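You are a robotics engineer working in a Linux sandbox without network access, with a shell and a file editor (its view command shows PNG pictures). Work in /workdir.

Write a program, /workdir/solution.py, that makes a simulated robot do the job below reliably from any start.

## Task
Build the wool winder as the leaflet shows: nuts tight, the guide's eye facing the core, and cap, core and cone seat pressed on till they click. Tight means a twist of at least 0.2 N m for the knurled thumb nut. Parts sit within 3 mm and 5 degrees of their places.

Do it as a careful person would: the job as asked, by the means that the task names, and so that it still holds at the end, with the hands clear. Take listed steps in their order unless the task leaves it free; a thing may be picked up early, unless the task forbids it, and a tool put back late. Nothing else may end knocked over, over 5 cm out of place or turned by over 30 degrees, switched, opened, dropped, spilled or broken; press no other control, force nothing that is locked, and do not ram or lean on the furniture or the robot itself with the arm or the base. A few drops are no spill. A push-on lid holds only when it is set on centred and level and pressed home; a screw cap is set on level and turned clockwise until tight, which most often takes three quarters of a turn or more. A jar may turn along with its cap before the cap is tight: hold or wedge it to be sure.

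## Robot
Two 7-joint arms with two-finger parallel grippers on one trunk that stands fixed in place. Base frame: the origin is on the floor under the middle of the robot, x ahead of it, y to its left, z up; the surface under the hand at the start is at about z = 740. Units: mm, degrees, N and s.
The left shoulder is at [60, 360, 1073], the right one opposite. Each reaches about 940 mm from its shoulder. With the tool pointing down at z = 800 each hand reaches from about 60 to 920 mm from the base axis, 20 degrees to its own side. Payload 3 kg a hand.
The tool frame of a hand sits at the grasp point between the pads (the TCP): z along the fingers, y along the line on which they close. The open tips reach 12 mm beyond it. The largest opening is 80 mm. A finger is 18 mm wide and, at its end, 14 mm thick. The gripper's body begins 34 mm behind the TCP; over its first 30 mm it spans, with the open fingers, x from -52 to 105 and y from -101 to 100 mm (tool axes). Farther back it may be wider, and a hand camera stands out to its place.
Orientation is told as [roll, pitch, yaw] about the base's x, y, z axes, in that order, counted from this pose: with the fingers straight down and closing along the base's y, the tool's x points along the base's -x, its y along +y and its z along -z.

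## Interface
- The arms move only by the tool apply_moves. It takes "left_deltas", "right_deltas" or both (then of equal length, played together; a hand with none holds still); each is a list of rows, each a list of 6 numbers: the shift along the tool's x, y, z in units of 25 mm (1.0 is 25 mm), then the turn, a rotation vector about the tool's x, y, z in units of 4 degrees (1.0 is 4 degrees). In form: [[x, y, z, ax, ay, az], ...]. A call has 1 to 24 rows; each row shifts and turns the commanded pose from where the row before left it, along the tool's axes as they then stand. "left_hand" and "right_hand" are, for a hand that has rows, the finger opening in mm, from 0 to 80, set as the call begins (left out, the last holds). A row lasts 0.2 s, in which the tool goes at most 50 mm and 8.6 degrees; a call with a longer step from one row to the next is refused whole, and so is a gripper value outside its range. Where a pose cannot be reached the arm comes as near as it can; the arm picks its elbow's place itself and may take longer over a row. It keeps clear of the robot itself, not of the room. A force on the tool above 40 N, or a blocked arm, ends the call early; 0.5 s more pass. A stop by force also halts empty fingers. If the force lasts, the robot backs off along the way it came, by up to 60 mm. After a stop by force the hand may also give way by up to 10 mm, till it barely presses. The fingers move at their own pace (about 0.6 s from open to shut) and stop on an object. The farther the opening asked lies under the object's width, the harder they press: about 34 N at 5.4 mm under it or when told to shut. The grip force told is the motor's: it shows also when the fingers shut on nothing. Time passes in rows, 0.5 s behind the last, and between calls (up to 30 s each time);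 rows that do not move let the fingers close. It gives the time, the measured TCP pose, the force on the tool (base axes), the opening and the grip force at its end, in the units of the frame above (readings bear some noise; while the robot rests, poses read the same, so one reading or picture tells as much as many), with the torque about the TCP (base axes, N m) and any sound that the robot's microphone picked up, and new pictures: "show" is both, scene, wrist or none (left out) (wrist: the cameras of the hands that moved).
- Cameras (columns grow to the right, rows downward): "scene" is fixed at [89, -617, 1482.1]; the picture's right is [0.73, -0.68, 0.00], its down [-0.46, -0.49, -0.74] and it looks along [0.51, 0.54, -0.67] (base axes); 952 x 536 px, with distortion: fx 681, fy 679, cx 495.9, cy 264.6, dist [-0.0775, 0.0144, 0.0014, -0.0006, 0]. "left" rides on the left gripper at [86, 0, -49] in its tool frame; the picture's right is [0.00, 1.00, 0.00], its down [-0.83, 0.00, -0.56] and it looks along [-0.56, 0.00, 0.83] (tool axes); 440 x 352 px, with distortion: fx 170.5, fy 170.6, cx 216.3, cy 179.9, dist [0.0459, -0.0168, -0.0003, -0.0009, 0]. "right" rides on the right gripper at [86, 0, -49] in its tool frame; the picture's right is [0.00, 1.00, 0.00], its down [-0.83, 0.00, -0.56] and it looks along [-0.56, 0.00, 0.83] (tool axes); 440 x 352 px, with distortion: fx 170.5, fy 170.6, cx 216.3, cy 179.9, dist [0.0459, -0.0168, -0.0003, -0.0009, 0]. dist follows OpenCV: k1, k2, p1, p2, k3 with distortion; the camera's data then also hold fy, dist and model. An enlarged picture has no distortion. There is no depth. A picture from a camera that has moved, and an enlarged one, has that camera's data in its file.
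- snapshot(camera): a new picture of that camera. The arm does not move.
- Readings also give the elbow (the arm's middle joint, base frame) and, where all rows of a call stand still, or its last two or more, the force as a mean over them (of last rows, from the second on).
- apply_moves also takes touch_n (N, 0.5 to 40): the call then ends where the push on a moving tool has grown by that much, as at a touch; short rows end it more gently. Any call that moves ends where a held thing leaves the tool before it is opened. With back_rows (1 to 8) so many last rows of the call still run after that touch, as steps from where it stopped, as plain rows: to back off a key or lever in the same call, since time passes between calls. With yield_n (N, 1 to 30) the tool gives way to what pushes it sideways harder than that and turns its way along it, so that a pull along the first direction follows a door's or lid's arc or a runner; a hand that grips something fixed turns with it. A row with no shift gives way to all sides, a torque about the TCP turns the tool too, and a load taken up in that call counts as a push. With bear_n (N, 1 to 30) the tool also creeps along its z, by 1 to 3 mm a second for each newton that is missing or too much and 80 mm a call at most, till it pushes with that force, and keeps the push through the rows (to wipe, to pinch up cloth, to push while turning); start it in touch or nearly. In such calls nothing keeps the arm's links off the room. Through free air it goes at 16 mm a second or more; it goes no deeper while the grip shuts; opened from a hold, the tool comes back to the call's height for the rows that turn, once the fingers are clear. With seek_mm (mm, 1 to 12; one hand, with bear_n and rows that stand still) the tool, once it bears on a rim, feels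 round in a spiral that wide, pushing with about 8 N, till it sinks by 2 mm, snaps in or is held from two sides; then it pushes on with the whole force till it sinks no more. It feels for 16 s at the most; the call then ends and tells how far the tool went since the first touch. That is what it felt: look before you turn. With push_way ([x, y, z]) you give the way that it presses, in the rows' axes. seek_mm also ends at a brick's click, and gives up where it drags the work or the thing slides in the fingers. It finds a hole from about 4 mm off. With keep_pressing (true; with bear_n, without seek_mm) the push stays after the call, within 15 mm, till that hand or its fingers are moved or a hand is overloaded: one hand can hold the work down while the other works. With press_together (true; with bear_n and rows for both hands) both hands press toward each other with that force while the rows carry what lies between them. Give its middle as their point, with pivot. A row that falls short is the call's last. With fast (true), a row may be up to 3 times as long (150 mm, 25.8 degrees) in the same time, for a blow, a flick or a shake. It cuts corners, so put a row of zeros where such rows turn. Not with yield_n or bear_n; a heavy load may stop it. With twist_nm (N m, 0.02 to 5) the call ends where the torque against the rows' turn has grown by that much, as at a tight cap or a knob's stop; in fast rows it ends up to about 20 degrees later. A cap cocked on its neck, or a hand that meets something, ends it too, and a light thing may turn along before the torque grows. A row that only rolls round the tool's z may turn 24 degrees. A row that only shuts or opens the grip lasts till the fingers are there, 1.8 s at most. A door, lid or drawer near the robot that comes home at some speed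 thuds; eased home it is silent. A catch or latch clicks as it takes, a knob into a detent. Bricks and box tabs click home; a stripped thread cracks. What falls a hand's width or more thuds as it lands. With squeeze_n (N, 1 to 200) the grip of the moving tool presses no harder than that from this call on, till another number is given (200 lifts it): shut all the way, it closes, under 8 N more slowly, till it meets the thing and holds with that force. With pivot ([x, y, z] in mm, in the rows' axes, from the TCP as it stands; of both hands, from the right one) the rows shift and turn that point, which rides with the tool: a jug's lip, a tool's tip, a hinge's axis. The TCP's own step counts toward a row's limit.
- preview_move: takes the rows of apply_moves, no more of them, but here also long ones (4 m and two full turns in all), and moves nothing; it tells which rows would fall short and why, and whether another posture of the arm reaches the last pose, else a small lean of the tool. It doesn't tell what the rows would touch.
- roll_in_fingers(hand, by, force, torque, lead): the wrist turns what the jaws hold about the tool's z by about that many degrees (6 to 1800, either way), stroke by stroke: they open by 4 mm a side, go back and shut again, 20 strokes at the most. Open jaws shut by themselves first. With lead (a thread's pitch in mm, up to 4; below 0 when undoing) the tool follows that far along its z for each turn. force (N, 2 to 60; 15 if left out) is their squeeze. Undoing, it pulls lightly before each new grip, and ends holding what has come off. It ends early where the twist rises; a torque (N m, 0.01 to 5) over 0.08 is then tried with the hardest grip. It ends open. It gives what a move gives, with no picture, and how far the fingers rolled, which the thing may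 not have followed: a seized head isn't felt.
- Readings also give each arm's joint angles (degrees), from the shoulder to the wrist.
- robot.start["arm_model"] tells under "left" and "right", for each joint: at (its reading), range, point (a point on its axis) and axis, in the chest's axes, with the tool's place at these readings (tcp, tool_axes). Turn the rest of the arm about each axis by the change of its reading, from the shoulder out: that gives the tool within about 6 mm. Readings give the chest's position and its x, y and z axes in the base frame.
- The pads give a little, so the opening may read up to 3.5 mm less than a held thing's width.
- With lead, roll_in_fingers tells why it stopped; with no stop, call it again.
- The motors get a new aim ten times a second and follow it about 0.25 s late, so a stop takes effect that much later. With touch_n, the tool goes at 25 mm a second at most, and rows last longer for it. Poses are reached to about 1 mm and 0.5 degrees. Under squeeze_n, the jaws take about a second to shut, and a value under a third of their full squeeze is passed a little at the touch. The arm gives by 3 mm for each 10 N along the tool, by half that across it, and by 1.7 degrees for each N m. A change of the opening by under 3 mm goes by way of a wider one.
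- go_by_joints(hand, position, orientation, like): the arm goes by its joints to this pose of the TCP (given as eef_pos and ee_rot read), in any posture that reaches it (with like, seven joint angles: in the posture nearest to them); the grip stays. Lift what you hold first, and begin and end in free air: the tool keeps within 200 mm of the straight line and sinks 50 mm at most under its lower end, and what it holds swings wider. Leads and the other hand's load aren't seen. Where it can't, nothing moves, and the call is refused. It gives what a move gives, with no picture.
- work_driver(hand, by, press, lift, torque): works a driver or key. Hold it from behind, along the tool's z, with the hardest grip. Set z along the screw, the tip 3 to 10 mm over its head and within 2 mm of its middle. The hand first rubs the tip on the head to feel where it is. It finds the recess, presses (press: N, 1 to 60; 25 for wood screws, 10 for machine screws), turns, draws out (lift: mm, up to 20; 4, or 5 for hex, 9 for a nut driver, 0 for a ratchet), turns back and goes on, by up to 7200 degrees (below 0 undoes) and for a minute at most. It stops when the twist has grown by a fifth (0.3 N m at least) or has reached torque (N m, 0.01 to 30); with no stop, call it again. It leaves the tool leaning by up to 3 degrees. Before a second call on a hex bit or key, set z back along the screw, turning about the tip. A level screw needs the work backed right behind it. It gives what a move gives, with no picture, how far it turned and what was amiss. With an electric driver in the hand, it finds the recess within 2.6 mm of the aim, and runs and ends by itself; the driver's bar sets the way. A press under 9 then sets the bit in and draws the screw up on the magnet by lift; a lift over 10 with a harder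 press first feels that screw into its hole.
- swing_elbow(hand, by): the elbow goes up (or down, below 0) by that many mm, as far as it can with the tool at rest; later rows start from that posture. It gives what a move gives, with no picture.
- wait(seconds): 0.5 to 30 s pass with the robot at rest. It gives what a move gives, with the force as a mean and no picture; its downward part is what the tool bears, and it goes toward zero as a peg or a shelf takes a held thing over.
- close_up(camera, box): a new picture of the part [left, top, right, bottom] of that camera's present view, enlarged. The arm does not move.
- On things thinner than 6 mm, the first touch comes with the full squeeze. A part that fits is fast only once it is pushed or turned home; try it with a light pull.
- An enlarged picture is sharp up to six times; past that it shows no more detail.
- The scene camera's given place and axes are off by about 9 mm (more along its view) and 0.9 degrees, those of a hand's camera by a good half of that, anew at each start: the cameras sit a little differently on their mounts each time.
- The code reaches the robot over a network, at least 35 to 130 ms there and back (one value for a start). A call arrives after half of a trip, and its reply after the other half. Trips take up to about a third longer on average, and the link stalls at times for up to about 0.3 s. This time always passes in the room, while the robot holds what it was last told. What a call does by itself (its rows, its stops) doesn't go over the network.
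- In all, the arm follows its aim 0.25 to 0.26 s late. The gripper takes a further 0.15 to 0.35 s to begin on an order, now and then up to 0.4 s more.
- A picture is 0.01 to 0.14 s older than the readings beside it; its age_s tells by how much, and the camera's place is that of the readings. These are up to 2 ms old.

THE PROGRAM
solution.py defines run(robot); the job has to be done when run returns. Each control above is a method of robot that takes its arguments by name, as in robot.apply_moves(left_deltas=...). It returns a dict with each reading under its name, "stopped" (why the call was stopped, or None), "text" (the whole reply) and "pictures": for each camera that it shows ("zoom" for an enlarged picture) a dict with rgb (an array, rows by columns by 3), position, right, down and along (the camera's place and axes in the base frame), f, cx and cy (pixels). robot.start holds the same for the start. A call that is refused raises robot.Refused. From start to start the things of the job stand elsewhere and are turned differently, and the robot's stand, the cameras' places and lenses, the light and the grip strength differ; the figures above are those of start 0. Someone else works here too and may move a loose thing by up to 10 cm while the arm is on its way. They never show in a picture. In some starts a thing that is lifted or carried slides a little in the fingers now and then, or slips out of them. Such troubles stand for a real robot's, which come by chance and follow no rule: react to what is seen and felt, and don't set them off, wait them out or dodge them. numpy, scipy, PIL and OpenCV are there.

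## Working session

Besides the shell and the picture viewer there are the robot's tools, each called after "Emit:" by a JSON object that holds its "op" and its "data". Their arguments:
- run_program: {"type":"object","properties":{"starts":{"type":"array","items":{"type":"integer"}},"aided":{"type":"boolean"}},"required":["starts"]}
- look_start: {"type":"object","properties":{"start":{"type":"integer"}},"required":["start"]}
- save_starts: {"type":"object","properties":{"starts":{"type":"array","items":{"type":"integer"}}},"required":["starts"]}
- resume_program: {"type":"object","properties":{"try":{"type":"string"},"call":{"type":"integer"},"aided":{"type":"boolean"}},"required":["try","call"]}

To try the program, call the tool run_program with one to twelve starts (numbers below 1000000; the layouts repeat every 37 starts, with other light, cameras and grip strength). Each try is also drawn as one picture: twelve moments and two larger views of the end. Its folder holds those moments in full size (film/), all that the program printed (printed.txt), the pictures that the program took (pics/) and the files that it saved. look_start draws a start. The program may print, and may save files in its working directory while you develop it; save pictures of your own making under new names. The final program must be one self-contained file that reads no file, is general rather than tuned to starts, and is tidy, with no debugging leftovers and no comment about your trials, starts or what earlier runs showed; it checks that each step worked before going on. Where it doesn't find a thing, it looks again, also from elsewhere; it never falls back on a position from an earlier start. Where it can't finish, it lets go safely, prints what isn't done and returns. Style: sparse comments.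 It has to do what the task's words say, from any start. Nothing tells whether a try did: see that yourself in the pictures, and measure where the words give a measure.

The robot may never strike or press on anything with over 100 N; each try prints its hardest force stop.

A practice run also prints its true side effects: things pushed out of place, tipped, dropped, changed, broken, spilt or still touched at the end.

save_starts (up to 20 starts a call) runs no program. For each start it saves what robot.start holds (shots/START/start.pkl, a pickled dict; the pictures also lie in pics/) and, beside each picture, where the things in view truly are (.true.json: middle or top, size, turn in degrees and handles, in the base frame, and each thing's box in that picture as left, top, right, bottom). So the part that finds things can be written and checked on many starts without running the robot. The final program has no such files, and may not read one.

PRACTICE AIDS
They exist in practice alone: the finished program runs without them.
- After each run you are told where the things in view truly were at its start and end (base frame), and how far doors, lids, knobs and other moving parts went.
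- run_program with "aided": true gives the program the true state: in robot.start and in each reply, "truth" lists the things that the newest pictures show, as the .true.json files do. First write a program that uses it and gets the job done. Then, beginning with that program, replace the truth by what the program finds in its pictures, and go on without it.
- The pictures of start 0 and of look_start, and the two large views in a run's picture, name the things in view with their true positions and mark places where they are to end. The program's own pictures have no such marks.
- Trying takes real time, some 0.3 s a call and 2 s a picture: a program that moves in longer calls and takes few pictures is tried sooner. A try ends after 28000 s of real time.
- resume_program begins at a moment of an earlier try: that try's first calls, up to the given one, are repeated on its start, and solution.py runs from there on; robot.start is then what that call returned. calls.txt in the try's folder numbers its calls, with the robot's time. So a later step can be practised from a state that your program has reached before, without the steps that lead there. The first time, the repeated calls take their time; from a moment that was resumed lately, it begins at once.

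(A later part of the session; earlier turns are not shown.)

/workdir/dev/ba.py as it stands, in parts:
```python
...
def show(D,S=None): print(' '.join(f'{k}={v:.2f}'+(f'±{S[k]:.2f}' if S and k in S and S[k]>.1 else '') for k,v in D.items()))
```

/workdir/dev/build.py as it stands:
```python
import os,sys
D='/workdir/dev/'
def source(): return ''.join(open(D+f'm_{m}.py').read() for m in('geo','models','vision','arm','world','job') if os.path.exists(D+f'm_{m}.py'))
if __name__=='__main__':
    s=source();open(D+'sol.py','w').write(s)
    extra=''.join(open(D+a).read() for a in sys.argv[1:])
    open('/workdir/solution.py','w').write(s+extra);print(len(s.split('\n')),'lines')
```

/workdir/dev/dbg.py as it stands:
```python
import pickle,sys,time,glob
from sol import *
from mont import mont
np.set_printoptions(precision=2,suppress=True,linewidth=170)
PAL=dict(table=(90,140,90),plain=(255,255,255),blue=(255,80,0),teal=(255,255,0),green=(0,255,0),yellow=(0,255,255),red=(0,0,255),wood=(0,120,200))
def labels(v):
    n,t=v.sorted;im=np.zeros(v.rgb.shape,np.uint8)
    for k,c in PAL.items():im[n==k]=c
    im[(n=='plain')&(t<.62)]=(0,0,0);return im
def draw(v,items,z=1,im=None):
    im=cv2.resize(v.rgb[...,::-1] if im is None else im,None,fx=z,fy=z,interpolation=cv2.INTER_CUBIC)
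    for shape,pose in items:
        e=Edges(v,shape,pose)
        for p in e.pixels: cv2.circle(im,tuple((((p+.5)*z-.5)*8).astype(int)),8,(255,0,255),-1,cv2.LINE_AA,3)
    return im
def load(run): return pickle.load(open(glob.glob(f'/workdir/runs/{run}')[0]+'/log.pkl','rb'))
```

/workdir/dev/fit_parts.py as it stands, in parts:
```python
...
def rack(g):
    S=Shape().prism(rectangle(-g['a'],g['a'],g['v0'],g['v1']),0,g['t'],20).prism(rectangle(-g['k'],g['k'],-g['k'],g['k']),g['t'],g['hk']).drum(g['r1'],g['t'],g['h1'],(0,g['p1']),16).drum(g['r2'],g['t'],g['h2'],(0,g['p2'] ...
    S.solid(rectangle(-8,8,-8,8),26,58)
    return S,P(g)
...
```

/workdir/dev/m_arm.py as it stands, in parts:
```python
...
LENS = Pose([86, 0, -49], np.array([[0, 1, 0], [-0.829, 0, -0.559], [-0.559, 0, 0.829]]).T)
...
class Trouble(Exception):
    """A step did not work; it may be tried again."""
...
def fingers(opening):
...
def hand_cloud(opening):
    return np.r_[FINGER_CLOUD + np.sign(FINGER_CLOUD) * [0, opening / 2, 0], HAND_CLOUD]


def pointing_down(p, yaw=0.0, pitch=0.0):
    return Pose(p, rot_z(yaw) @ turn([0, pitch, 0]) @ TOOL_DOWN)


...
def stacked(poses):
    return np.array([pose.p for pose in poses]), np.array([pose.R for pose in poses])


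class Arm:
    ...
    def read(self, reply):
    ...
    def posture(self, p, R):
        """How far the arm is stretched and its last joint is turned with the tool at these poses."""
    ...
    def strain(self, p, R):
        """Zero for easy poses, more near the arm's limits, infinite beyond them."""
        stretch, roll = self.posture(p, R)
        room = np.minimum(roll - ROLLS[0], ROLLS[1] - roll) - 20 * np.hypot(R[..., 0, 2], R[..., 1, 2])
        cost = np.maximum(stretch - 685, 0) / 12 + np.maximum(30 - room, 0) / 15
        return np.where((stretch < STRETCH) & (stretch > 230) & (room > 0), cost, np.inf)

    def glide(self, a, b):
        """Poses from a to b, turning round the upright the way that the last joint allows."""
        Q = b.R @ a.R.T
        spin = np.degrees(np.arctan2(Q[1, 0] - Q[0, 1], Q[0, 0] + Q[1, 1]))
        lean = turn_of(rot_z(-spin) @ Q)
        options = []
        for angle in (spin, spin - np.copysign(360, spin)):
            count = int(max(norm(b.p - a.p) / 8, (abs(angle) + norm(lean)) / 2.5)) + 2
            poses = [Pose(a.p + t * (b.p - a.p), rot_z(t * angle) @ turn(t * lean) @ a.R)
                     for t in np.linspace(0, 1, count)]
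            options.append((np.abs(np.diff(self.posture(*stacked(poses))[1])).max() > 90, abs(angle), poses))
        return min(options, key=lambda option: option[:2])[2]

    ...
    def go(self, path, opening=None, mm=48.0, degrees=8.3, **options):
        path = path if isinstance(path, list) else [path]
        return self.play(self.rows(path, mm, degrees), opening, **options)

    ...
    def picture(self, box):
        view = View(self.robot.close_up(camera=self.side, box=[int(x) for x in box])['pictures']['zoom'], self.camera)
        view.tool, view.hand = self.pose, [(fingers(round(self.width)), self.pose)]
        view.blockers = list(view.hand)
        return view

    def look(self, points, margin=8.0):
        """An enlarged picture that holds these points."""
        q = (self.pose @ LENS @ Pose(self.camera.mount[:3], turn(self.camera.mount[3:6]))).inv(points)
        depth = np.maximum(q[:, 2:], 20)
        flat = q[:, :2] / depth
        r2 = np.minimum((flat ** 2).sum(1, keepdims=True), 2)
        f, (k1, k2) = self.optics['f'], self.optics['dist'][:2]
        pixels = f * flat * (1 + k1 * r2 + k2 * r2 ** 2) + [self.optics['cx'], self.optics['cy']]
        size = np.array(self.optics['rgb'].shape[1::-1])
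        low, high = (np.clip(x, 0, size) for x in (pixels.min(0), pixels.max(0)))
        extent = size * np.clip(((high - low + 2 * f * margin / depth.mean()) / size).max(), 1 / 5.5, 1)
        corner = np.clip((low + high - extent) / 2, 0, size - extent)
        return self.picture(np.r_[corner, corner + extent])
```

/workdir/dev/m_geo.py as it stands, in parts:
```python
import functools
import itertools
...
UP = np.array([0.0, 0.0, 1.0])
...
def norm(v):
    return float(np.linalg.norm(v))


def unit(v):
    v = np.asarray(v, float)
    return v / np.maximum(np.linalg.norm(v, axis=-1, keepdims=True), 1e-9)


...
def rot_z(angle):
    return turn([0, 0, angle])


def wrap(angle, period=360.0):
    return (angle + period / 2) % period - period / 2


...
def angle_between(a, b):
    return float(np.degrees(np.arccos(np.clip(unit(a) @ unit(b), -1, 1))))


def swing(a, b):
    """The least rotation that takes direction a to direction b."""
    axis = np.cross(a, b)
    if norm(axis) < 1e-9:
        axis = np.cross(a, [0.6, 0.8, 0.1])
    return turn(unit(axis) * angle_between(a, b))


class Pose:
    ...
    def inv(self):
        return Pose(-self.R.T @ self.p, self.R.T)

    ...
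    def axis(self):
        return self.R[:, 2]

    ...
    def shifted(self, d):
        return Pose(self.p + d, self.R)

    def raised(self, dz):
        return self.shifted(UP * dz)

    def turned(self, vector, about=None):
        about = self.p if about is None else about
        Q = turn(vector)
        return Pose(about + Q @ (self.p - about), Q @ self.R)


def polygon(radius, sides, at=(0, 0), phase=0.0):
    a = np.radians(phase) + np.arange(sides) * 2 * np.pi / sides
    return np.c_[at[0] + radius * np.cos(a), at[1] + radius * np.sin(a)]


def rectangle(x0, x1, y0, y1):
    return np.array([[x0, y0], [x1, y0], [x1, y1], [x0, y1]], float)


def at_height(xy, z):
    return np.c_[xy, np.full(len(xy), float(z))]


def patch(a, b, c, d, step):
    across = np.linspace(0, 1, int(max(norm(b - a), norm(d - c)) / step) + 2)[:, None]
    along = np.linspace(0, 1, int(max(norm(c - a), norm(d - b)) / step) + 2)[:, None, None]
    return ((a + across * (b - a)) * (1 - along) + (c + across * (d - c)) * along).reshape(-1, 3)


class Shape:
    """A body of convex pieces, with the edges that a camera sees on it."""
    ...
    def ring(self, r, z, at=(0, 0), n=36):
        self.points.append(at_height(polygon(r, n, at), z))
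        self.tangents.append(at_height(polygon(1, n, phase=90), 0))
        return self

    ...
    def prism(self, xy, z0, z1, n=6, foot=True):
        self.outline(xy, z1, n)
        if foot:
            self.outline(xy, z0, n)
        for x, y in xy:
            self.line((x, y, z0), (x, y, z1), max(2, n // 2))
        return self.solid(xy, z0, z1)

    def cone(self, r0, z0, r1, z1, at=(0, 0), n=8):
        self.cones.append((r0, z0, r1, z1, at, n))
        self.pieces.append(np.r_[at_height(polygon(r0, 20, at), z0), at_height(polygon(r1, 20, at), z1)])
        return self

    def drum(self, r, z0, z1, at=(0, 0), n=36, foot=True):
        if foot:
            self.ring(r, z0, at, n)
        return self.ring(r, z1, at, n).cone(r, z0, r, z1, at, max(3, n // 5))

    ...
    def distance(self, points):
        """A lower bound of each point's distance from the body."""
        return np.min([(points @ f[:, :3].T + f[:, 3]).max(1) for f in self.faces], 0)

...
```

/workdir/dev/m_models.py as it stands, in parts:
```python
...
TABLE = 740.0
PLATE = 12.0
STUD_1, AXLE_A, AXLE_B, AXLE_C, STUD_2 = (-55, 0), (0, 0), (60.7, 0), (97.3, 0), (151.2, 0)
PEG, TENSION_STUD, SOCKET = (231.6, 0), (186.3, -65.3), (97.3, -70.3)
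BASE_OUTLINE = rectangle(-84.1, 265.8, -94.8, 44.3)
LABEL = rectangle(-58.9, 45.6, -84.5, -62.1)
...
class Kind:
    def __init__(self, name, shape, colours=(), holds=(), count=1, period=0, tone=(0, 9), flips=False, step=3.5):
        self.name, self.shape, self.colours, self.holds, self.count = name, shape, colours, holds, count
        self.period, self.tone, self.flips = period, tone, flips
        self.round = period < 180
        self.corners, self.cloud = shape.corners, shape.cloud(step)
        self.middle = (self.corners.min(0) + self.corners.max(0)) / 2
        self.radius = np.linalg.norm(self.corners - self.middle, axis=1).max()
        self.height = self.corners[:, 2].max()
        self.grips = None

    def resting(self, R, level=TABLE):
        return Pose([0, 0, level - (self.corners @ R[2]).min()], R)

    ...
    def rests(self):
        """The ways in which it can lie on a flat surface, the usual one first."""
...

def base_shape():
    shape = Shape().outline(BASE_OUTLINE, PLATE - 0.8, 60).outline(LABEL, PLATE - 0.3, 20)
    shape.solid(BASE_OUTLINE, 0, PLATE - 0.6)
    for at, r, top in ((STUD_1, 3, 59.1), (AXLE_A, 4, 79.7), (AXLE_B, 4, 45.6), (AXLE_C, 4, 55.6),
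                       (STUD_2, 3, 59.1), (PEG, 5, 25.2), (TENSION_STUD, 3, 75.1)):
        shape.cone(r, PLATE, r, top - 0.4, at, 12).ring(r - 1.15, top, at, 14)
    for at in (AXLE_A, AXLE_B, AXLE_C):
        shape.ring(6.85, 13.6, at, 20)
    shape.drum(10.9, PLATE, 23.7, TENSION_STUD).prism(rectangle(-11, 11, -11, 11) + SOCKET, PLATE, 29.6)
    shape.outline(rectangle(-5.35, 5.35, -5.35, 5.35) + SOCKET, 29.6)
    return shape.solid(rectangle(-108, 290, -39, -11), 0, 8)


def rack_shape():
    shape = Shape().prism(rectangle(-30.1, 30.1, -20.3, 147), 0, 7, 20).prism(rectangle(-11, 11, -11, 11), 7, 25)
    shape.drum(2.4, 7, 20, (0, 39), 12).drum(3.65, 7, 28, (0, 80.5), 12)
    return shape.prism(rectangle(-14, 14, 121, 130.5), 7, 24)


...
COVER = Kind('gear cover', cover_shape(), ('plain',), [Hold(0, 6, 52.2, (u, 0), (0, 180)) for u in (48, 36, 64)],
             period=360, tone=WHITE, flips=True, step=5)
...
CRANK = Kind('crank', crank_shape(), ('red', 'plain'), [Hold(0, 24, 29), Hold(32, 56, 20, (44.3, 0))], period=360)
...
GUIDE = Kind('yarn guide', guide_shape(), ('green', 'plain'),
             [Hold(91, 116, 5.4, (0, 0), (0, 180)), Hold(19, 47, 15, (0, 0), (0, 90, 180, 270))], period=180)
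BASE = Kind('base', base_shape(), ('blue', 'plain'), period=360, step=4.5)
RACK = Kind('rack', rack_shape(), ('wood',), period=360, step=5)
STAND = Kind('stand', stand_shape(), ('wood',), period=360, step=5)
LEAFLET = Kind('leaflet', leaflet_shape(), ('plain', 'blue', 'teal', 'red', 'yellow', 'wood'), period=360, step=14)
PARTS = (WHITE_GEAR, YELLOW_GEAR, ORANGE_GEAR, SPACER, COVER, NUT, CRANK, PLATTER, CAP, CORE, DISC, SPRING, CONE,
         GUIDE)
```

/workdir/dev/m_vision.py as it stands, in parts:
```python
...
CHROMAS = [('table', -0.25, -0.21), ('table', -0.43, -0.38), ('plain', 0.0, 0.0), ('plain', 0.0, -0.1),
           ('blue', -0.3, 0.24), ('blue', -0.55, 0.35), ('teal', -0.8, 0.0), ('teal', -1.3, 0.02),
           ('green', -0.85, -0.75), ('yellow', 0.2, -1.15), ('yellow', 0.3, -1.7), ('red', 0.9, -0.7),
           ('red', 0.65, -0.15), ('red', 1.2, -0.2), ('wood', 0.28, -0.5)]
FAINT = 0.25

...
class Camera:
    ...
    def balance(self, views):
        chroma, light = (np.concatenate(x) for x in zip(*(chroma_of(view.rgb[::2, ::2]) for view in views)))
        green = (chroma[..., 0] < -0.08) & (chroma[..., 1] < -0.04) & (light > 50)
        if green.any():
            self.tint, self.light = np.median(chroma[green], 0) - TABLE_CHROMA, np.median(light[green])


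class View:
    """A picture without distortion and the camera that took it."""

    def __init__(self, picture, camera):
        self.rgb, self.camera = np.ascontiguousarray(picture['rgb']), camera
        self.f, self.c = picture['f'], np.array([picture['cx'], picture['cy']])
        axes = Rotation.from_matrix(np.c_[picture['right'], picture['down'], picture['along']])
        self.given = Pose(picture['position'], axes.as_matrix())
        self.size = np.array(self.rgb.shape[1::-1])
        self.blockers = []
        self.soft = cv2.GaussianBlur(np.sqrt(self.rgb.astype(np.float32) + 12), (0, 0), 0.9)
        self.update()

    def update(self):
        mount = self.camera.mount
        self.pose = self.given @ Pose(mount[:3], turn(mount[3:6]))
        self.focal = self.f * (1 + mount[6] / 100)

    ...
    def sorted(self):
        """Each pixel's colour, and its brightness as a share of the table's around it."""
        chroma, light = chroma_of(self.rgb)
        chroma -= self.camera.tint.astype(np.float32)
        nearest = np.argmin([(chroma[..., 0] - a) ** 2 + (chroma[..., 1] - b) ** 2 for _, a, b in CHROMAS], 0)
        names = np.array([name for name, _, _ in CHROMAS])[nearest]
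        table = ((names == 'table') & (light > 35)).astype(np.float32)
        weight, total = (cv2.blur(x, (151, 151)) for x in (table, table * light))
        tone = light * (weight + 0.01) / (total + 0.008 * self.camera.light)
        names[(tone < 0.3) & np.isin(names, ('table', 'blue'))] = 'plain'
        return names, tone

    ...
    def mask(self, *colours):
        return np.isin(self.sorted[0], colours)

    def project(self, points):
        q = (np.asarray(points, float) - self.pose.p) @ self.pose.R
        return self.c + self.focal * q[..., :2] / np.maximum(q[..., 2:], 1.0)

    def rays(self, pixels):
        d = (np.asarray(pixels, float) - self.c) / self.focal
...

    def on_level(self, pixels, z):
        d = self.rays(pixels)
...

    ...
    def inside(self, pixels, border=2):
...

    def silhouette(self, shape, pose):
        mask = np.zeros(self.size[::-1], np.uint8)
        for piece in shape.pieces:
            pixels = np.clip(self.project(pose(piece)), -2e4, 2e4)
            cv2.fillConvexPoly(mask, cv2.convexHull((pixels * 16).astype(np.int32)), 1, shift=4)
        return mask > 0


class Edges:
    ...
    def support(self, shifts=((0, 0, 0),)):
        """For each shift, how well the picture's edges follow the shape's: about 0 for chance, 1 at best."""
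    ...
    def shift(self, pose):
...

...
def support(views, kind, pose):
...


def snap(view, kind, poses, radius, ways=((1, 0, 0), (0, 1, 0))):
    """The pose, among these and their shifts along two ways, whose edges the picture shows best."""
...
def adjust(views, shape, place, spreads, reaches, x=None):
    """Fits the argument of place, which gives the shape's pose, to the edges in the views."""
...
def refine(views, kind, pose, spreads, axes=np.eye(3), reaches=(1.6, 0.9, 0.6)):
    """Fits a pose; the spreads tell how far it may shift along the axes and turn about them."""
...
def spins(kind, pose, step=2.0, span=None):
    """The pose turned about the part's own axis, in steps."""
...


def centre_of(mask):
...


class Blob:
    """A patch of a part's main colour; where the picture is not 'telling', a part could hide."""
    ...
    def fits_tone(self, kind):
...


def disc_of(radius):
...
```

View /tmp/a.png

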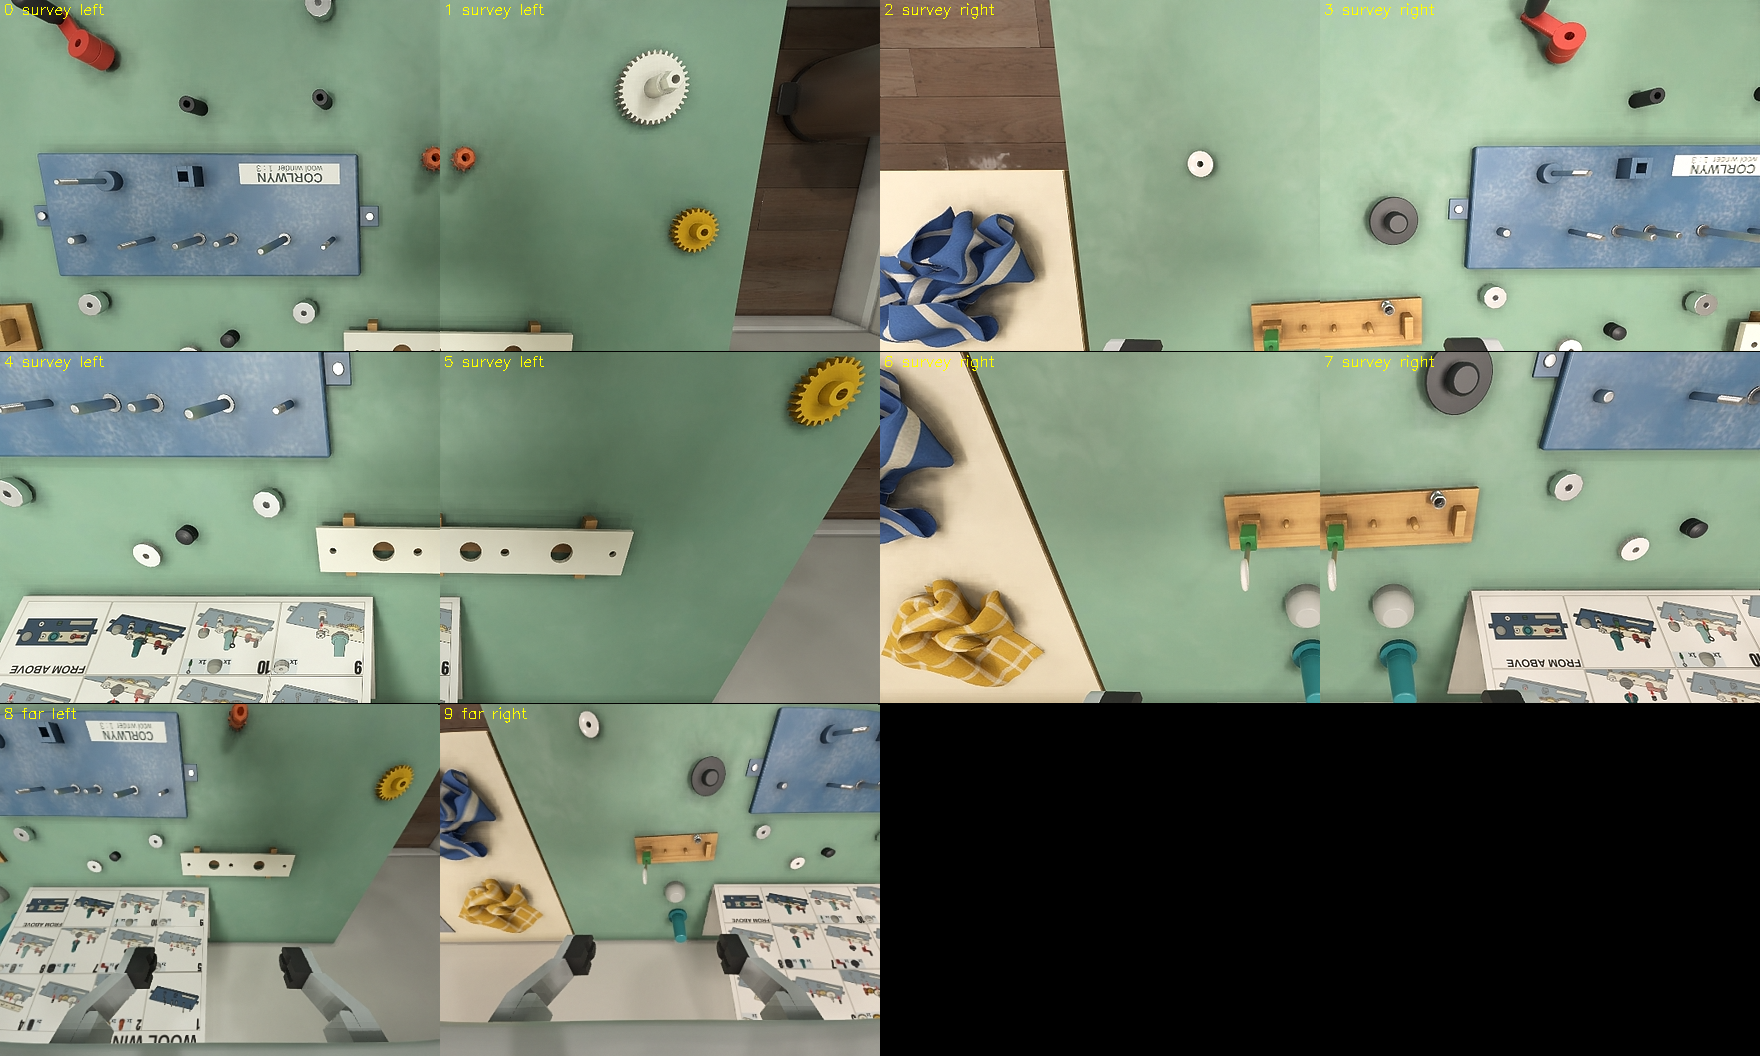

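```bash
cd /workdir/dev; df -h /workdir | tail -1
python - <<'E'
import re
s=open('m_models.py').read()
s=s.replace("""period=360, step=14)
PARTS""","""period=360, step=5)
WALL = Kind('wall', Shape().solid(rectangle(-950, 950, 200, 215), 699, 700), step=5)
PARTS""")
s=s.replace("BASE = Kind('base', base_shape(), ('blue', 'plain'), period=360, step=4.5)","BASE = Kind('base', base_shape(), ('blue',), period=360, step=4.5)")
open('m_models.py','w').write(s)
E
cat > m_world.py <<'E'


# ---------------------------------------------------------------- the table

class Thing:
    def __init__(self, kind, pose, sure=True):
        self.kind, self.pose, self.sure, self.seat = kind, pose, sure, None

    @property
    def centre(self):
        return self.pose(self.kind.middle)

    @property
    def corners(self):
        return self.pose(self.kind.corners)


class Grid:
    CORNER, EXTENT = np.array([100.0, -950.0]), np.array([1200.0, 1900.0])

    def __init__(self, cell):
        self.cell, self.size = cell, (self.EXTENT / cell).astype(int)

    def cells(self, points):
        index = np.clip(((points[..., :2] - self.CORNER) / self.cell + 0.5).astype(int), 0, self.size - 1)
        return index[..., 0], index[..., 1]

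    def spots(self, index):
        return self.CORNER + np.asarray(index) * self.cell


class Terrain(Grid):
    """The height of whatever stands on each spot of the table, widened a little and a lot."""

    def __init__(self, things):
        super().__init__(1.5)
        heights = np.full(self.size, TABLE, np.float32)
        for thing in things:
            points = thing.pose(thing.kind.cloud)
            np.maximum.at(heights, self.cells(points), points[:, 2].astype(np.float32))
        self.near = cv2.dilate(heights, disc_of(2))
        self.wide = cv2.dilate(self.near, disc_of(8))

    def gap(self, points, wide=False):
        return (points[..., 2] - (self.wide if wide else self.near)[self.cells(points)]).min(-1)


class Plan(Grid):
    """Pictures laid together on a level plane."""

    def __init__(self, views, height, mask_of):
        super().__init__(2.5)
        points = at_height(self.spots(np.indices(self.size).reshape(2, -1).T), TABLE + height)
        total, count = np.zeros((2, *self.size), np.float32)
        for view in views:
            pixels = view.project(points).reshape(*self.size, 2).astype(np.float32)
            shown = ~view.silhouette(*view.hand)
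            total += cv2.remap((mask_of(view) & shown).astype(np.float32), pixels, None, cv2.INTER_LINEAR)
            count += cv2.remap(shown.astype(np.float32), pixels, None, cv2.INTER_LINEAR)
        self.share = total / np.maximum(count, 0.01)

    def outline(self):
        solid = cv2.morphologyEx((self.share > 0.4).astype(np.uint8), cv2.MORPH_OPEN, disc_of(4))
        contour = max(cv2.findContours(solid, cv2.RETR_EXTERNAL, cv2.CHAIN_APPROX_SIMPLE)[0], key=cv2.contourArea)
        return self.spots(cv2.convexHull(contour)[:, 0, ::-1])

    def match(self, inner, outer, yaws):
        """The pose on the table at which one rectangle is filled best, and a wider one around it least."""
        half, best = int(np.linalg.norm(outer, axis=1).max() / self.cell) + 1, []
        spots = (np.indices((2 * half + 1,) * 2).transpose(1, 2, 0) - half) * self.cell
        for yaw in yaws:
            local = spots @ rot_z(yaw)[:2, :2]
            body, rim = (((local > box[0]) & (local < box[2])).all(-1) for box in (inner, outer))
            rim &= ~body
            score = cv2.filter2D(self.share, -1, body / body.sum() - rim / rim.sum())
            best.append((score.max(), yaw, self.spots(np.unravel_index(score.argmax(), score.shape))))
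        score, yaw, spot = max(best, key=lambda entry: entry[0])
        return Pose([*spot, TABLE], rot_z(yaw)) if score > 0.45 else None


def find_plate(views, kind, outline, top, mask_of, lift=0.0):
    """The two poses, end for end, of a flat oblong thing."""
    middle = np.r_[outline.mean(0), -lift]
    inner = outline - middle[:2]
    pose = Plan(views, top + lift, mask_of).match(inner, inner + 12 * np.sign(inner), range(0, 180, 3))
    if pose is None:
        raise Trouble(f'the {kind.name} is not in sight')
    return [pose @ Pose(R=rot_z(a)) @ Pose(-middle) for a in (0, 180)]


def settle(views, kind, pose, radius=8.0, reaches=(3, 1.6, 0.9, 0.6)):
    """Fits a thing that rests on a level surface; gives how well it fits, and the pose."""
    views = [view for view in views if view.shows(pose(kind.corners)) > 0.25]
    if not views:
        return 0.0, pose
    best = max(views, key=lambda view: view.shows(pose(kind.corners)) ** 3 * view.scale(pose(kind.middle)))
    upright = angle_between(pose.axis, UP) < 3
    if upright and kind.round:
        poses = spins(kind, pose, 2.0)
    else:
        poses = [pose.turned(UP * a, pose(kind.middle)) for a in np.arange(-4, 5) * 50 / max(kind.radius, 25)]
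    lean = 0.01 if upright else 2.0
    pose = refine(views, kind, snap(best, kind, poses, radius), (3, 3, 0.15, lean, lean, 3), reaches=reaches)
    return support(views, kind, pose), pose


def meeting_point(views, pixels):
    """The point nearest to the rays through these pixels."""
    across = [np.eye(3) - np.outer(d, d) for d in (unit(view.rays(at)) for view, at in zip(views, pixels))]
    return np.linalg.solve(sum(across), sum(A @ view.pose.p for A, view in zip(across, views)))


def orientations(kind):
    count = 160 if kind.round else 90
    z = 1 - (2 * np.arange(count) + 1) / count
    a = np.arange(count) * np.pi * (3 - np.sqrt(5))
    axes = np.r_[[UP], np.c_[np.sqrt(1 - z * z) * np.cos(a), np.sqrt(1 - z * z) * np.sin(a), z], [-UP]]
    turns = [0] if kind.round else range(0, kind.period, 24)
    return [swing(UP, axis) @ rot_z(t) for axis in axes if axis[2] > -0.1 or not kind.flips for t in turns]


def fit_freely(blobs, kind):
    """Fits a thing that may lie in any way to its patches in pictures from different sides."""
    views = [blob.view for blob in blobs]
    centre = meeting_point(views, [blob.centre for blob in blobs])

    def tried(R):
        pose = Pose(centre - R @ kind.middle, R)
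        shown = [blob.shown(kind, pose) for blob in blobs]
        if all(mask.any() for mask in shown):
            pose = pose.shifted(centre - meeting_point(views, [centre_of(mask) for mask in shown]))
        return np.mean([blob.overlap(kind, pose) for blob in blobs]), pose

    ranked = [pose for _, pose in sorted(map(tried, orientations(kind)), key=lambda entry: -entry[0])]
    starts = ranked[:8] + [tried(R)[1] for R in kind.rests if kind.round and abs(R[2, 2]) > 0.99]
    fits = []
    for pose in starts:
        pose = snap(views[0], kind, spins(kind, pose, 3.0) if kind.round else [pose], 4.0, views[0].pose.R.T[:2])
        pose = refine(views, kind, pose, (4, 4, 4, 10, 10, 10), reaches=(4, 3, 2, 1.4, 0.9, 0.6))
        sunk = max(TABLE - 1.5 - pose(kind.corners)[:, 2].min(), 0)
        fit = support(views, kind, pose) - sunk / 10
        fits.append((fit + 0.7 * np.mean([blob.overlap(kind, pose) for blob in blobs]), fit, pose))
    return max(fits, key=lambda entry: entry[0])[1:]


class World:
    """The two arms and what they have seen."""

    def __init__(self, robot):
        self.robot, self.arms = robot, [Arm(robot, 'left'), Arm(robot, 'right')]
        self.things, self.base, self.table, self.rack = [], None, None, None

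    def other(self, arm):
        return self.arms[arm is self.arms[0]]

    def parts(self, kind=None):
        return [thing for thing in self.things if thing.kind in ([kind] if kind else PARTS)]

    def terrain(self, *without):
        held = [arm.load for arm in self.arms]
        return Terrain([thing for thing in self.things if thing not in held and thing not in without])

    # moving

    def route(self, arm, goal, opening):
        """A path over and around the things on the table; a load is kept low."""
        terrain, cloud = self.terrain(), hand_cloud(max(opening, arm.width))
        if arm.load:
            cloud = np.r_[cloud, arm.grip(arm.load.kind.cloud[::2])]
        line, R = stacked(arm.glide(arm.aim, goal))
        clouds, span = cloud @ R.transpose(0, 2, 1), (line[-1] - line[0]) * [1, 1, 0]
        t, near = np.linspace(0, 1, len(line)), norm(span) < 25 and len(line) < 12
        options = []
        for bow, skew in [(0, 1)] + list(itertools.product((-0.4, -0.2, 0.2, 0.4), (0.6, 1, 1.7))):
            p = line + np.outer(np.sin(np.pi * t ** skew) * bow, np.cross(span, UP))
            z = p[:, 2] - terrain.gap(clouds + p[:, None], not near) + (3 if near else 14 if arm.load else 22)
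            if not arm.load or near:
                z = np.maximum(z, np.maximum(p[:, 2], TABLE + 110 * (norm(span) > 70)))
            z = np.r_[line[0, 2], ndimage.maximum_filter1d(z, 1 if near else 7), line[-1, 2]]
            p[:, 2] = np.minimum(np.maximum.accumulate(z), np.maximum.accumulate(z[::-1])[::-1])[1:-1]
            length = np.linalg.norm(np.diff(p, axis=0), axis=1).sum()
            beyond = np.isinf(arm.strain(p, R)).sum() + (p[:, 0] < 260).sum()
            options.append((length * (1 + (p[:, 2].mean() - TABLE) / 60) + 300 * abs(bow) + 2000 * beyond, p))
        p = min(options, key=lambda option: option[0])[1]
        if p[:, 2].max() > TABLE + 480:
            raise Trouble('there is no clear way')
        path = [Pose(*pose) for pose in zip(p, R)]
        return path[:1] * int(p[0, 2] > line[0, 2] + 4) + path + path[-1:] * int(p[-1, 2] > line[-1, 2] + 4) + [goal]

    def travel(self, arm, goal, opening=None, alone=True):
        if alone:
            self.park(self.other(arm))
        path = self.route(arm, goal, arm.width if opening is None else opening)
        if not arm.go(path, opening, mm=32 if arm.load else 48):
            raise Trouble(f'the {arm.side} arm did not get through')

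    def park(self, arm):
        if norm(arm.pose.p - arm.park.p) > 40:
            self.travel(arm, arm.park, alone=False)

    def vantage(self, arms, centre, distance, seen_from=(), pitches=(0, 20, -18), facing=None):
        """An arm and a pose for it whose camera sees a point, from a new side."""
        terrain, cloud, options = self.terrain(), hand_cloud(80), []
        for arm, yaw, pitch, far in itertools.product(arms, range(0, 360, 20), pitches, (1, 1.35, 1.8)):
            R = pointing_down(centre, yaw, pitch).R
            sight = R @ LENS.axis
            tool = Pose(centre - sight * distance * far - R @ LENS.p, R)
            cost = arm.strain(tool.p, R) + 4 * (far - 1) + 0.3 * (pitch != pitches[0]) + arm.effort(tool)
            if np.isfinite(cost) and terrain.gap(tool(cloud), True) > 10:
                cost += sum(max(55 - angle_between(sight, centre - view.pose.p), 0) / 5 for view in seen_from)
                cost += 0 if facing is None else abs(wrap(yaw - facing)) / 12
                cost += 4 * (terrain.gap(centre - np.outer(np.arange(40, distance, 3), sight)) < 0)
                options.append((cost, arm, tool))
        if not options:
            raise Trouble('no camera can get there')
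        return min(options, key=lambda option: option[0])[1:]

    def visit(self, centre, distance, radius, arms=None, **options):
        arm, tool = self.vantage(arms or self.arms, centre, distance, **options)
        self.travel(arm, tool, 80)
        return arm.look(centre[None], radius)

    # looking

    def shade(self, views, thing, around):
        """Notes in the views which other things may hide a place."""
        for view in views:
            ray = around + np.outer(np.linspace(0, 1, 25), view.pose.p - around)
            view.blockers = [view.hand] + [
                (other.kind.shape, other.pose) for other in self.things if other is not thing
                and np.linalg.norm(ray - other.centre, axis=1).min() < other.kind.radius + thing.kind.radius]
        return views

    def overview(self, shift=(0, 0)):
        views = []
        for arm in self.arms:
            pictures = []
            for x, z, pitch, lefts in ((500, 1130, 24, (10, 218)), (600, 1080, 0, (20, 200))):
                tool = pointing_down([0, 0, 0], 0, pitch)
                tool = tool.shifted([x + shift[0], (290 + shift[1]) * arm.sign, z] - tool(LENS.p))
                self.travel(arm, tool, 80, alone=False)
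                pictures += [arm.picture((left, 60, left + 220, 236)) for left in lefts]
            if arm.base is None:
                arm.camera.balance(pictures)
            self.park(arm)
            views += pictures
        return views

    def calibrate(self, arm, views, base):
        """Fits the place of the hand's camera, and the base's, to pictures of the base from several sides."""
        outline = base(at_height(BASE_OUTLINE, PLATE))
        views = [view for view in views if view.camera is arm.camera]
        for u, yaw in ((20, 60), (60, -20), (120, -100), (50, -170)):
            centre = base([90 + arm.sign * (u - 90), -20, PLATE])
            views.append(self.visit(centre, 235, 135, [arm], pitches=(8, 0, 20), facing=arm.sign * yaw))
        used = [view for view in views if view.shows(np.r_[outline, [base.p]]) > 0.3]

        def fit(views, shape, reaches, x=None):
            def place(x):
                arm.camera.mount = x[:7]
                for view in views:
                    view.update()
                return base.turned(x[10:]).shifted(x[7:10])

            x = adjust(views, shape, place, (8, 8, 8, 1, 1, 1, 0.3, 20, 20, 0.2, 0.02, 0.02, 3), reaches, x)
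            return x, place(x)

        bare = [view.showing(view.mask('table')) for view in used]
        x, _ = fit(bare, Shape().outline(BASE_OUTLINE, PLATE / 2, 60), (24, 16, 10, 6, 4))
        _, arm.base = fit(used, BASE.shape, (5, 3.5, 2.5, 1.6, 1.1, 0.8, 0.6), x)
        for view in views:
            view.update()
        if support(used, BASE, arm.base) < 0.45:
            raise Trouble(f'the {arm.side} camera does not make out the base')
        return views

    def find_furniture(self, views):
        self.table = Plan(views, 0, lambda view: view.mask('table')).outline()
        ends = find_plate(views, BASE, BASE_OUTLINE, PLATE, lambda view: view.mask('blue'))
        blue = Plan(views, PLATE, lambda view: view.mask('blue'))
        label = patch(*at_height(LABEL, 0)[[0, 1, 3, 2]], 3)
        base = min(ends, key=lambda pose: blue.share[blue.cells(pose(label))].mean())
        leaflet = Plan(views, 0, lambda view: ~view.mask('table')).match(
            rectangle(-210, 210, 0, 25), rectangle(-235, 235, -18, 10), np.arange(-108, -71, 2))
        if leaflet is None:
            raise Trouble('the leaflet is not in sight')
        self.base = Thing(BASE, base)
        self.things = [self.base, Thing(LEAFLET, leaflet), Thing(WALL, leaflet)]

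    def find_holders(self, views):
        """The cover on its stand and the guide in its rack."""
        ends = find_plate(views, RACK, rectangle(-30, 30, -20, 147), 7, lambda view: view.mask('wood', 'yellow'))
        self.rack = Thing(RACK, max((settle(views, RACK, pose) for pose in ends), key=lambda fit: fit[0])[1])
        guides = [self.rack.pose @ Pose([0, 0, 8], rot_z(a)) for a in (0, 90)]
        guide = Thing(GUIDE, max(guides, key=lambda pose: support(views, GUIDE, pose)))
        ends = find_plate(views, COVER, rectangle(-70.3, 166.4, -26, 26), 6,
                          lambda view: view.mask('plain') & ~self.covered(view)[0], lift=14.0)
        cover = max((settle(views, COVER, pose) for pose in ends), key=lambda fit: fit[0])[1]
        self.things += [self.rack, guide, Thing(STAND, cover.raised(-14)), Thing(COVER, cover)]

    def covered(self, view, *without):
        """The pixels that known things account for, and those off the table."""
        known = view.silhouette(*view.hand)
        for thing in self.things:
            if thing.kind.colours and thing not in without and view.shows(thing.corners, -150):
                grow = disc_of(1 + view.scale(thing.centre) * (6 if thing.kind is LEAFLET else 2))
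                parts = [(FITTINGS, ('plain',))] * (thing.kind is BASE) + [(thing.kind.shape, thing.kind.colours)]
                for shape, colours in parts:
                    known |= (cv2.dilate(view.silhouette(shape, thing.pose).view(np.uint8), grow) > 0) & view.mask(*colours)
        top = np.zeros((240, 380), np.uint8)
        grid = Grid(5.0)
        cv2.fillConvexPoly(top, np.array(grid.cells(self.table)).T[:, ::-1].astype(np.int32), 1)
        spots = view.on_level(np.indices(view.size[::-1]).transpose(1, 2, 0)[..., ::-1], TABLE)
        return known, cv2.erode(top, disc_of(1))[grid.cells(spots)] == 0

    def blobs(self, view, kind, known, outside):
        mask, tone = view.mask(kind.colours[0]) & ~known & ~outside, view.sorted[1]
        mask &= (tone > 0.7 * kind.tone[0]) & (tone < 1.25 * kind.tone[1])
        scale = view.scale(view.on_level(view.size / 2, TABLE))
        solid = cv2.morphologyEx(mask.view(np.uint8), cv2.MORPH_OPEN, disc_of(max(1, 0.6 * scale)))
        count, labels, stats, centres = cv2.connectedComponentsWithStats(
            cv2.morphologyEx(solid, cv2.MORPH_CLOSE, disc_of(2.5 * scale)))
        telling = ~known & ~outside & ~view.mask(*kind.colours[1:])
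        for i in range(1, count):
            area = stats[i, 4] / view.scale(view.on_level(centres[i], TABLE + 15)) ** 2
            if 0.12 * kind.areas[0] < area < 1.8 * kind.areas[1]:
                yield Blob(view, ndimage.binary_fill_holes(labels == i), telling)

    def level(self, point):
        for thing, outline, height in ((self.base, BASE_OUTLINE, PLATE), (self.rack, RACK.corners[:4, :2], 7)):
            q = thing.pose.inv(point)[:2]
            if ((q > outline[0]) & (q < outline[2])).all():
                return TABLE + height
        return TABLE

    def guess(self, views, blob, kind, tumbled):
        """The best way for a part of this kind to make a patch: a score, the fit of its edges, and its pose."""
        level = self.level(blob.view.on_level(blob.centre, TABLE + 20))
        options = []
        for R in kind.rests if tumbled or kind is CRANK else kind.rests[:1]:
            yaws = [0] if kind.round and abs(R[2, 2]) > 0.99 else range(0, 360, 20)
            poses = [blob.place(kind, Pose(R=rot_z(yaw)) @ kind.resting(R, level)) for yaw in yaws]
            options.append(max(((blob.overlap(kind, pose), pose) for pose in poses), key=lambda entry: entry[0]))
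        options.sort(key=lambda option: -option[0])
        results = [(0.0, 0.0, None)]
        for overlap, pose in options[:3]:
            if overlap > max(0.2, 0.75 * options[0][0]):
                thing = Thing(kind, pose)
                fit, pose = settle(self.shade(views, thing, thing.centre), kind, pose, 6.0, (1.6, 0.9))
                score = (fit + blob.overlap(kind, pose)) * blob.fits_tone(kind)
                results.append((score - 0.05 * (pose.axis[2] < 0.9), fit, pose))
        return max(results, key=lambda result: result[0])

    def identify(self, views, tumbled=True):
        """Adds the missing parts that the views show."""
        for plain in (False, True):
            kinds = [kind for kind in PARTS
                     if (kind.colours[0] == 'plain') == plain and len(self.parts(kind)) < kind.count]
            found = []
            for view in views if kinds else ():
                known, outside = self.covered(view)
                found += [(*self.guess(views, blob, kind, tumbled), kind)
                          for kind in kinds for blob in self.blobs(view, kind, known, outside)]
            for score, fit, pose, kind in sorted(found, key=lambda entry: -entry[0]):
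                if score > 0.7 and len(self.parts(kind)) < kind.count:
                    inner = pose(0.6 * (kind.cloud[::7] - kind.middle) + kind.middle)
                    if all(other.kind.shape.distance(other.pose.inv(inner)).min() > 0 for other in self.parts()):
                        thing = Thing(kind, pose, kind.round and pose.axis[2] > 0.99 and pose.p[2] < TABLE + 3)
                        thing.score = score, fit
                        self.things.append(thing)

    def survey(self):
        views = self.overview()
        self.find_furniture(views)
        views = [view for arm in self.arms for view in self.calibrate(arm, views, self.base.pose)]
        self.find_furniture(views)
        self.base.pose = self.arms[0].base
        self.find_holders(views)
        self.identify(views, tumbled=False)
        return views
E
python - <<'E'
s=open('m_vision.py').read()
s=s.replace("""    def silhouette(self, shape, pose):""","""    def shows(self, points, border=2):
        \"\"\"The share of these points that lie in the picture.\"\"\"
        return self.inside(self.project(points), border).mean()

    def showing(self, mask):
        \"\"\"This view with a mask for its picture.\"\"\"
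        view = copy.copy(self)
        view.soft = cv2.GaussianBlur(np.dstack([mask * np.float32(3)] * 3), (0, 0), 1.2)
        return view

    def silhouette(self, shape, pose):""")
s=s.replace("""    def __init__(self, picture, camera):
        self.rgb, self.camera = np.ascontiguousarray(picture['rgb']), camera""","""    def __init__(self, picture, camera, hand):
        self.rgb, self.camera, self.hand = np.ascontiguousarray(picture['rgb']), camera, hand""")
s=s.replace("        self.blockers = []\n","        self.blockers = [hand]\n")
s=s.replace("""        names = np.array([name for name, _, _ in CHROMAS])[nearest]
        table = ((names == 'table') & (light > 35)).astype(np.float32)""","""        names = np.array([COLOURS.index(name) for name, _, _ in CHROMAS], np.uint8)[nearest]
        table = ((names == COLOURS.index('table')) & (light > 35)).astype(np.float32)""")
s=s.replace("""        names[(tone < 0.3) & np.isin(names, ('table', 'blue'))] = 'plain'""","""        names[(tone < 0.3) & (names <= COLOURS.index('blue'))] = COLOURS.index('plain')""")
s=s.replace("""        return np.isin(self.sorted[0], colours)""","""        return np.isin(COLOURS, colours)[self.sorted[0]]""")
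s=s.replace("FAINT = 0.25","COLOURS = ['table', 'blue', 'plain', 'teal', 'green', 'yellow', 'red', 'wood']\nFAINT = 0.25")
open('m_vision.py','w').write(s)
s=open('m_geo.py').read()
s=s.replace("import functools","import copy\nimport functools")
open('m_geo.py','w').write(s)
s=open('m_arm.py').read()
a=s.index("        view = View(self.robot.close_up");b=s.index("    def look(")
s=s[:a]+"""        reply = self.robot.close_up(camera=self.side, box=[int(x) for x in box])
        return View(reply['pictures']['zoom'], self.camera, (fingers(round(self.width)), self.pose))

"""+s[b:]
s=s.replace("""    def glide(self, a, b):""","""    def effort(self, goal):
        \"\"\"Roughly the seconds that it takes to get to a pose.\"\"\"
        rolls = self.posture(*stacked([self.aim, goal]))[1]
        return max(norm(goal.p - self.aim.p) / 240, abs(rolls[1] - rolls[0]) / 42) / 3

    def glide(self, a, b):""")
open('m_arm.py','w').write(s)
s=open('m_models.py').read()
s=s.replace("""        self.grips = None
""","""        sides = np.sort(np.ptp(self.corners, axis=0))
        self.areas = 0.6 * sides[0] * sides[1], sides[1] * sides[2]
""")
a=s.index("def base_shape");b=s.index("def rack_shape")
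s=s[:a]+'''def fittings_shape():
    shape = Shape().outline(LABEL, PLATE - 0.3, 20).solid(LABEL, PLATE - 1, PLATE - 0.6)
    for at, r, top in ((STUD_1, 3, 59.1), (AXLE_A, 4, 79.7), (AXLE_B, 4, 45.6), (AXLE_C, 4, 55.6),
                       (STUD_2, 3, 59.1), (PEG, 5, 25.2), (TENSION_STUD, 3, 75.1)):
        shape.cone(r, PLATE, r, top - 0.4, at, 12).ring(r - 1.15, top, at, 14)
    for at in (AXLE_A, AXLE_B, AXLE_C):
        shape.ring(6.85, 13.6, at, 20).solid(polygon(6.85, 10, at), PLATE, 13.4)
    shape.drum(10.9, PLATE, 23.7, TENSION_STUD).prism(rectangle(-11, 11, -11, 11) + SOCKET, PLATE, 29.6)
    shape.outline(rectangle(-5.35, 5.35, -5.35, 5.35) + SOCKET, 29.6)
    return shape.solid(rectangle(-108, -84, -39, -11), 0, 8).solid(rectangle(266, 290, -39, -11), 0, 8)


'''+s[b:]
s=s.replace("BASE = Kind('base', base_shape(), ('blue',), period=360, step=4.5)","""FITTINGS = fittings_shape()
BASE = Kind('base', fittings_shape().outline(BASE_OUTLINE, PLATE - 0.8, 60).solid(BASE_OUTLINE, 0, PLATE - 0.6),
            ('blue',), period=360, step=4)""")
open('m_models.py','w').write(s)
s=open('dbg.py').read()
s=s.replace("im[n==k]=c","im[n==COLOURS.index(k)]=c").replace("(n=='plain')","(n==2)")
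open('dbg.py','w').write(s)
E
cat > hook.py <<'E'


# ---- development hook
import pickle as _pickle, time as _time, traceback as _tb
np.set_printoptions(precision=2, suppress=True, linewidth=200)
class _Logged:
    def __init__(s, robot):
        s._r, s.start, s.Refused, s.log, s.clock = robot, robot.start, robot.Refused, open('log.pkl', 'wb'), robot.start['clock']
        s.truth = {}
        s._put('start', {}, robot.start)
    def _put(s, name, k, r):
        r = dict(r)
        r['pictures'] = {n: {**p, 'rgb': cv2.imencode('.png', np.ascontiguousarray(p['rgb']))[1]} for n, p in (r.get('pictures') or {}).items()}
        _pickle.dump((name, k, r), s.log); s.log.flush()
    def __getattr__(s, name):
        def call(**k):
            r = getattr(s._r, name)(**k)
            s.clock = r.get('clock', s.clock); s.n = s.__dict__.get('n', 0) + 1
            s._put(name, k, r)
            return r
        return call
_run = run
def run(robot):
    global ROBOT
    ROBOT = robot if hasattr(robot, 'replayed') else _Logged(robot)
    t = _time.process_time()
    try:
        _run(ROBOT)
    except Exception:
        if hasattr(robot, 'replayed'): raise
        print(_tb.format_exc())
    print('cpu %.0f s, clock %.0f s' % (_time.process_time() - t, ROBOT.clock))
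E
cat >> dbg.py <<'E'
def calls(run):
    f=open(sorted(glob.glob(f'/workdir/runs/{run}'))[-1]+'/log.pkl','rb');out=[]
    while True:
        try: out.append(pickle.load(f))
        except Exception: return out
def opened(r):
    r=dict(r);r['pictures']={n:{**p,'rgb':cv2.imdecode(p['rgb'],1)} for n,p in r['pictures'].items()};return r
class End(BaseException): pass
class Replay:
    replayed=True
    class Refused(Exception):pass
    def __init__(s,run,stop=10**9):
        s.L=calls(run);s.start=opened(s.L[0][2]);s.n=0;s.clock=0;s.stop=stop
    def __getattr__(s,name):
        def call(**k):
            s.n+=1
            if s.n>=min(len(s.L),s.stop): raise End()
            if name=='preview_move' and s.L[s.n][0]!=name: s.n-=1;return {'text':''}
            while s.L[s.n][0]!=name and (name=='close_up' or s.L[s.n][0]=='preview_move'): s.n+=1
            if s.L[s.n][0]!=name:
                s.n-=1;m=s.n
                while s.L[m][0] not in('apply_moves','start'):m-=1
                return opened(s.L[m][2])
            r=s.L[s.n][2];s.clock=r.get('clock',s.clock);return opened(r)
        return call
E
cat > t_survey.py <<'E'


def run(robot):
    w = World(robot)
    w.survey()
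    for a in w.arms: print(a.side, a.camera.mount, a.base.p, round(a.base.yaw, 2), a.camera.tint)
    for t in w.things: print(t.kind.name, t.centre, round(t.pose.yaw), getattr(t, 'score', ''))
E
python build.py t_survey.py hook.py && python - <<'E'
import time;t=time.time()
from dbg import *
print(time.time()-t)
for k in PARTS+(BASE,LEAFLET,WALL):print(k.name,len(k.cloud),np.round(k.areas),[round(angle_between(R[:,2],UP)) for R in k.rests] if k in PARTS else '')
print(len(hand_cloud(30)))
E
```

```text
/dev/vda        252G  1.8G   80G   3% /
1192 lines
2.2142674922943115
white gear 1652 [1893. 5141.] [0, 90, 128, 180]
yellow gear 699 [ 628. 2266.] [0, 90, 141, 180]
orange gear 532 [ 334. 1038.] [0, 92, 180]
spacer 222 [154. 400.] [0, 90]
gear cover 2388 [  188. 12356.] [0, 90, 90, 90, 90]
thumb nut 415 [260. 713.] [0, 42, 90, 180]
crank 1101 [ 995. 3951.] [25, 79, 90, 90, 138, 138, 145, 145]
platter 1445 [1333. 2894.] [0, 45, 90, 130, 180]
axle cap 171 [172. 320.] [0, 90, 142, 180]
core 1965 [1622. 4264.] [0, 99, 180]
tension disc 347 [152. 784.] [0, 90]
tension spring 166 [103. 231.] [0, 90]
cone seat 1616 [1072. 2500.] [0, 90, 100, 132, 180]
yarn guide 720 [ 238. 3090.] [0, 86, 86, 90, 90, 90, 90, 90, 90, 180]
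base 15082 [ 6618. 55362.] 
leaflet 24248 [ 33330. 116600.] 
wall 3338 [    9. 28500.] 
3985
```

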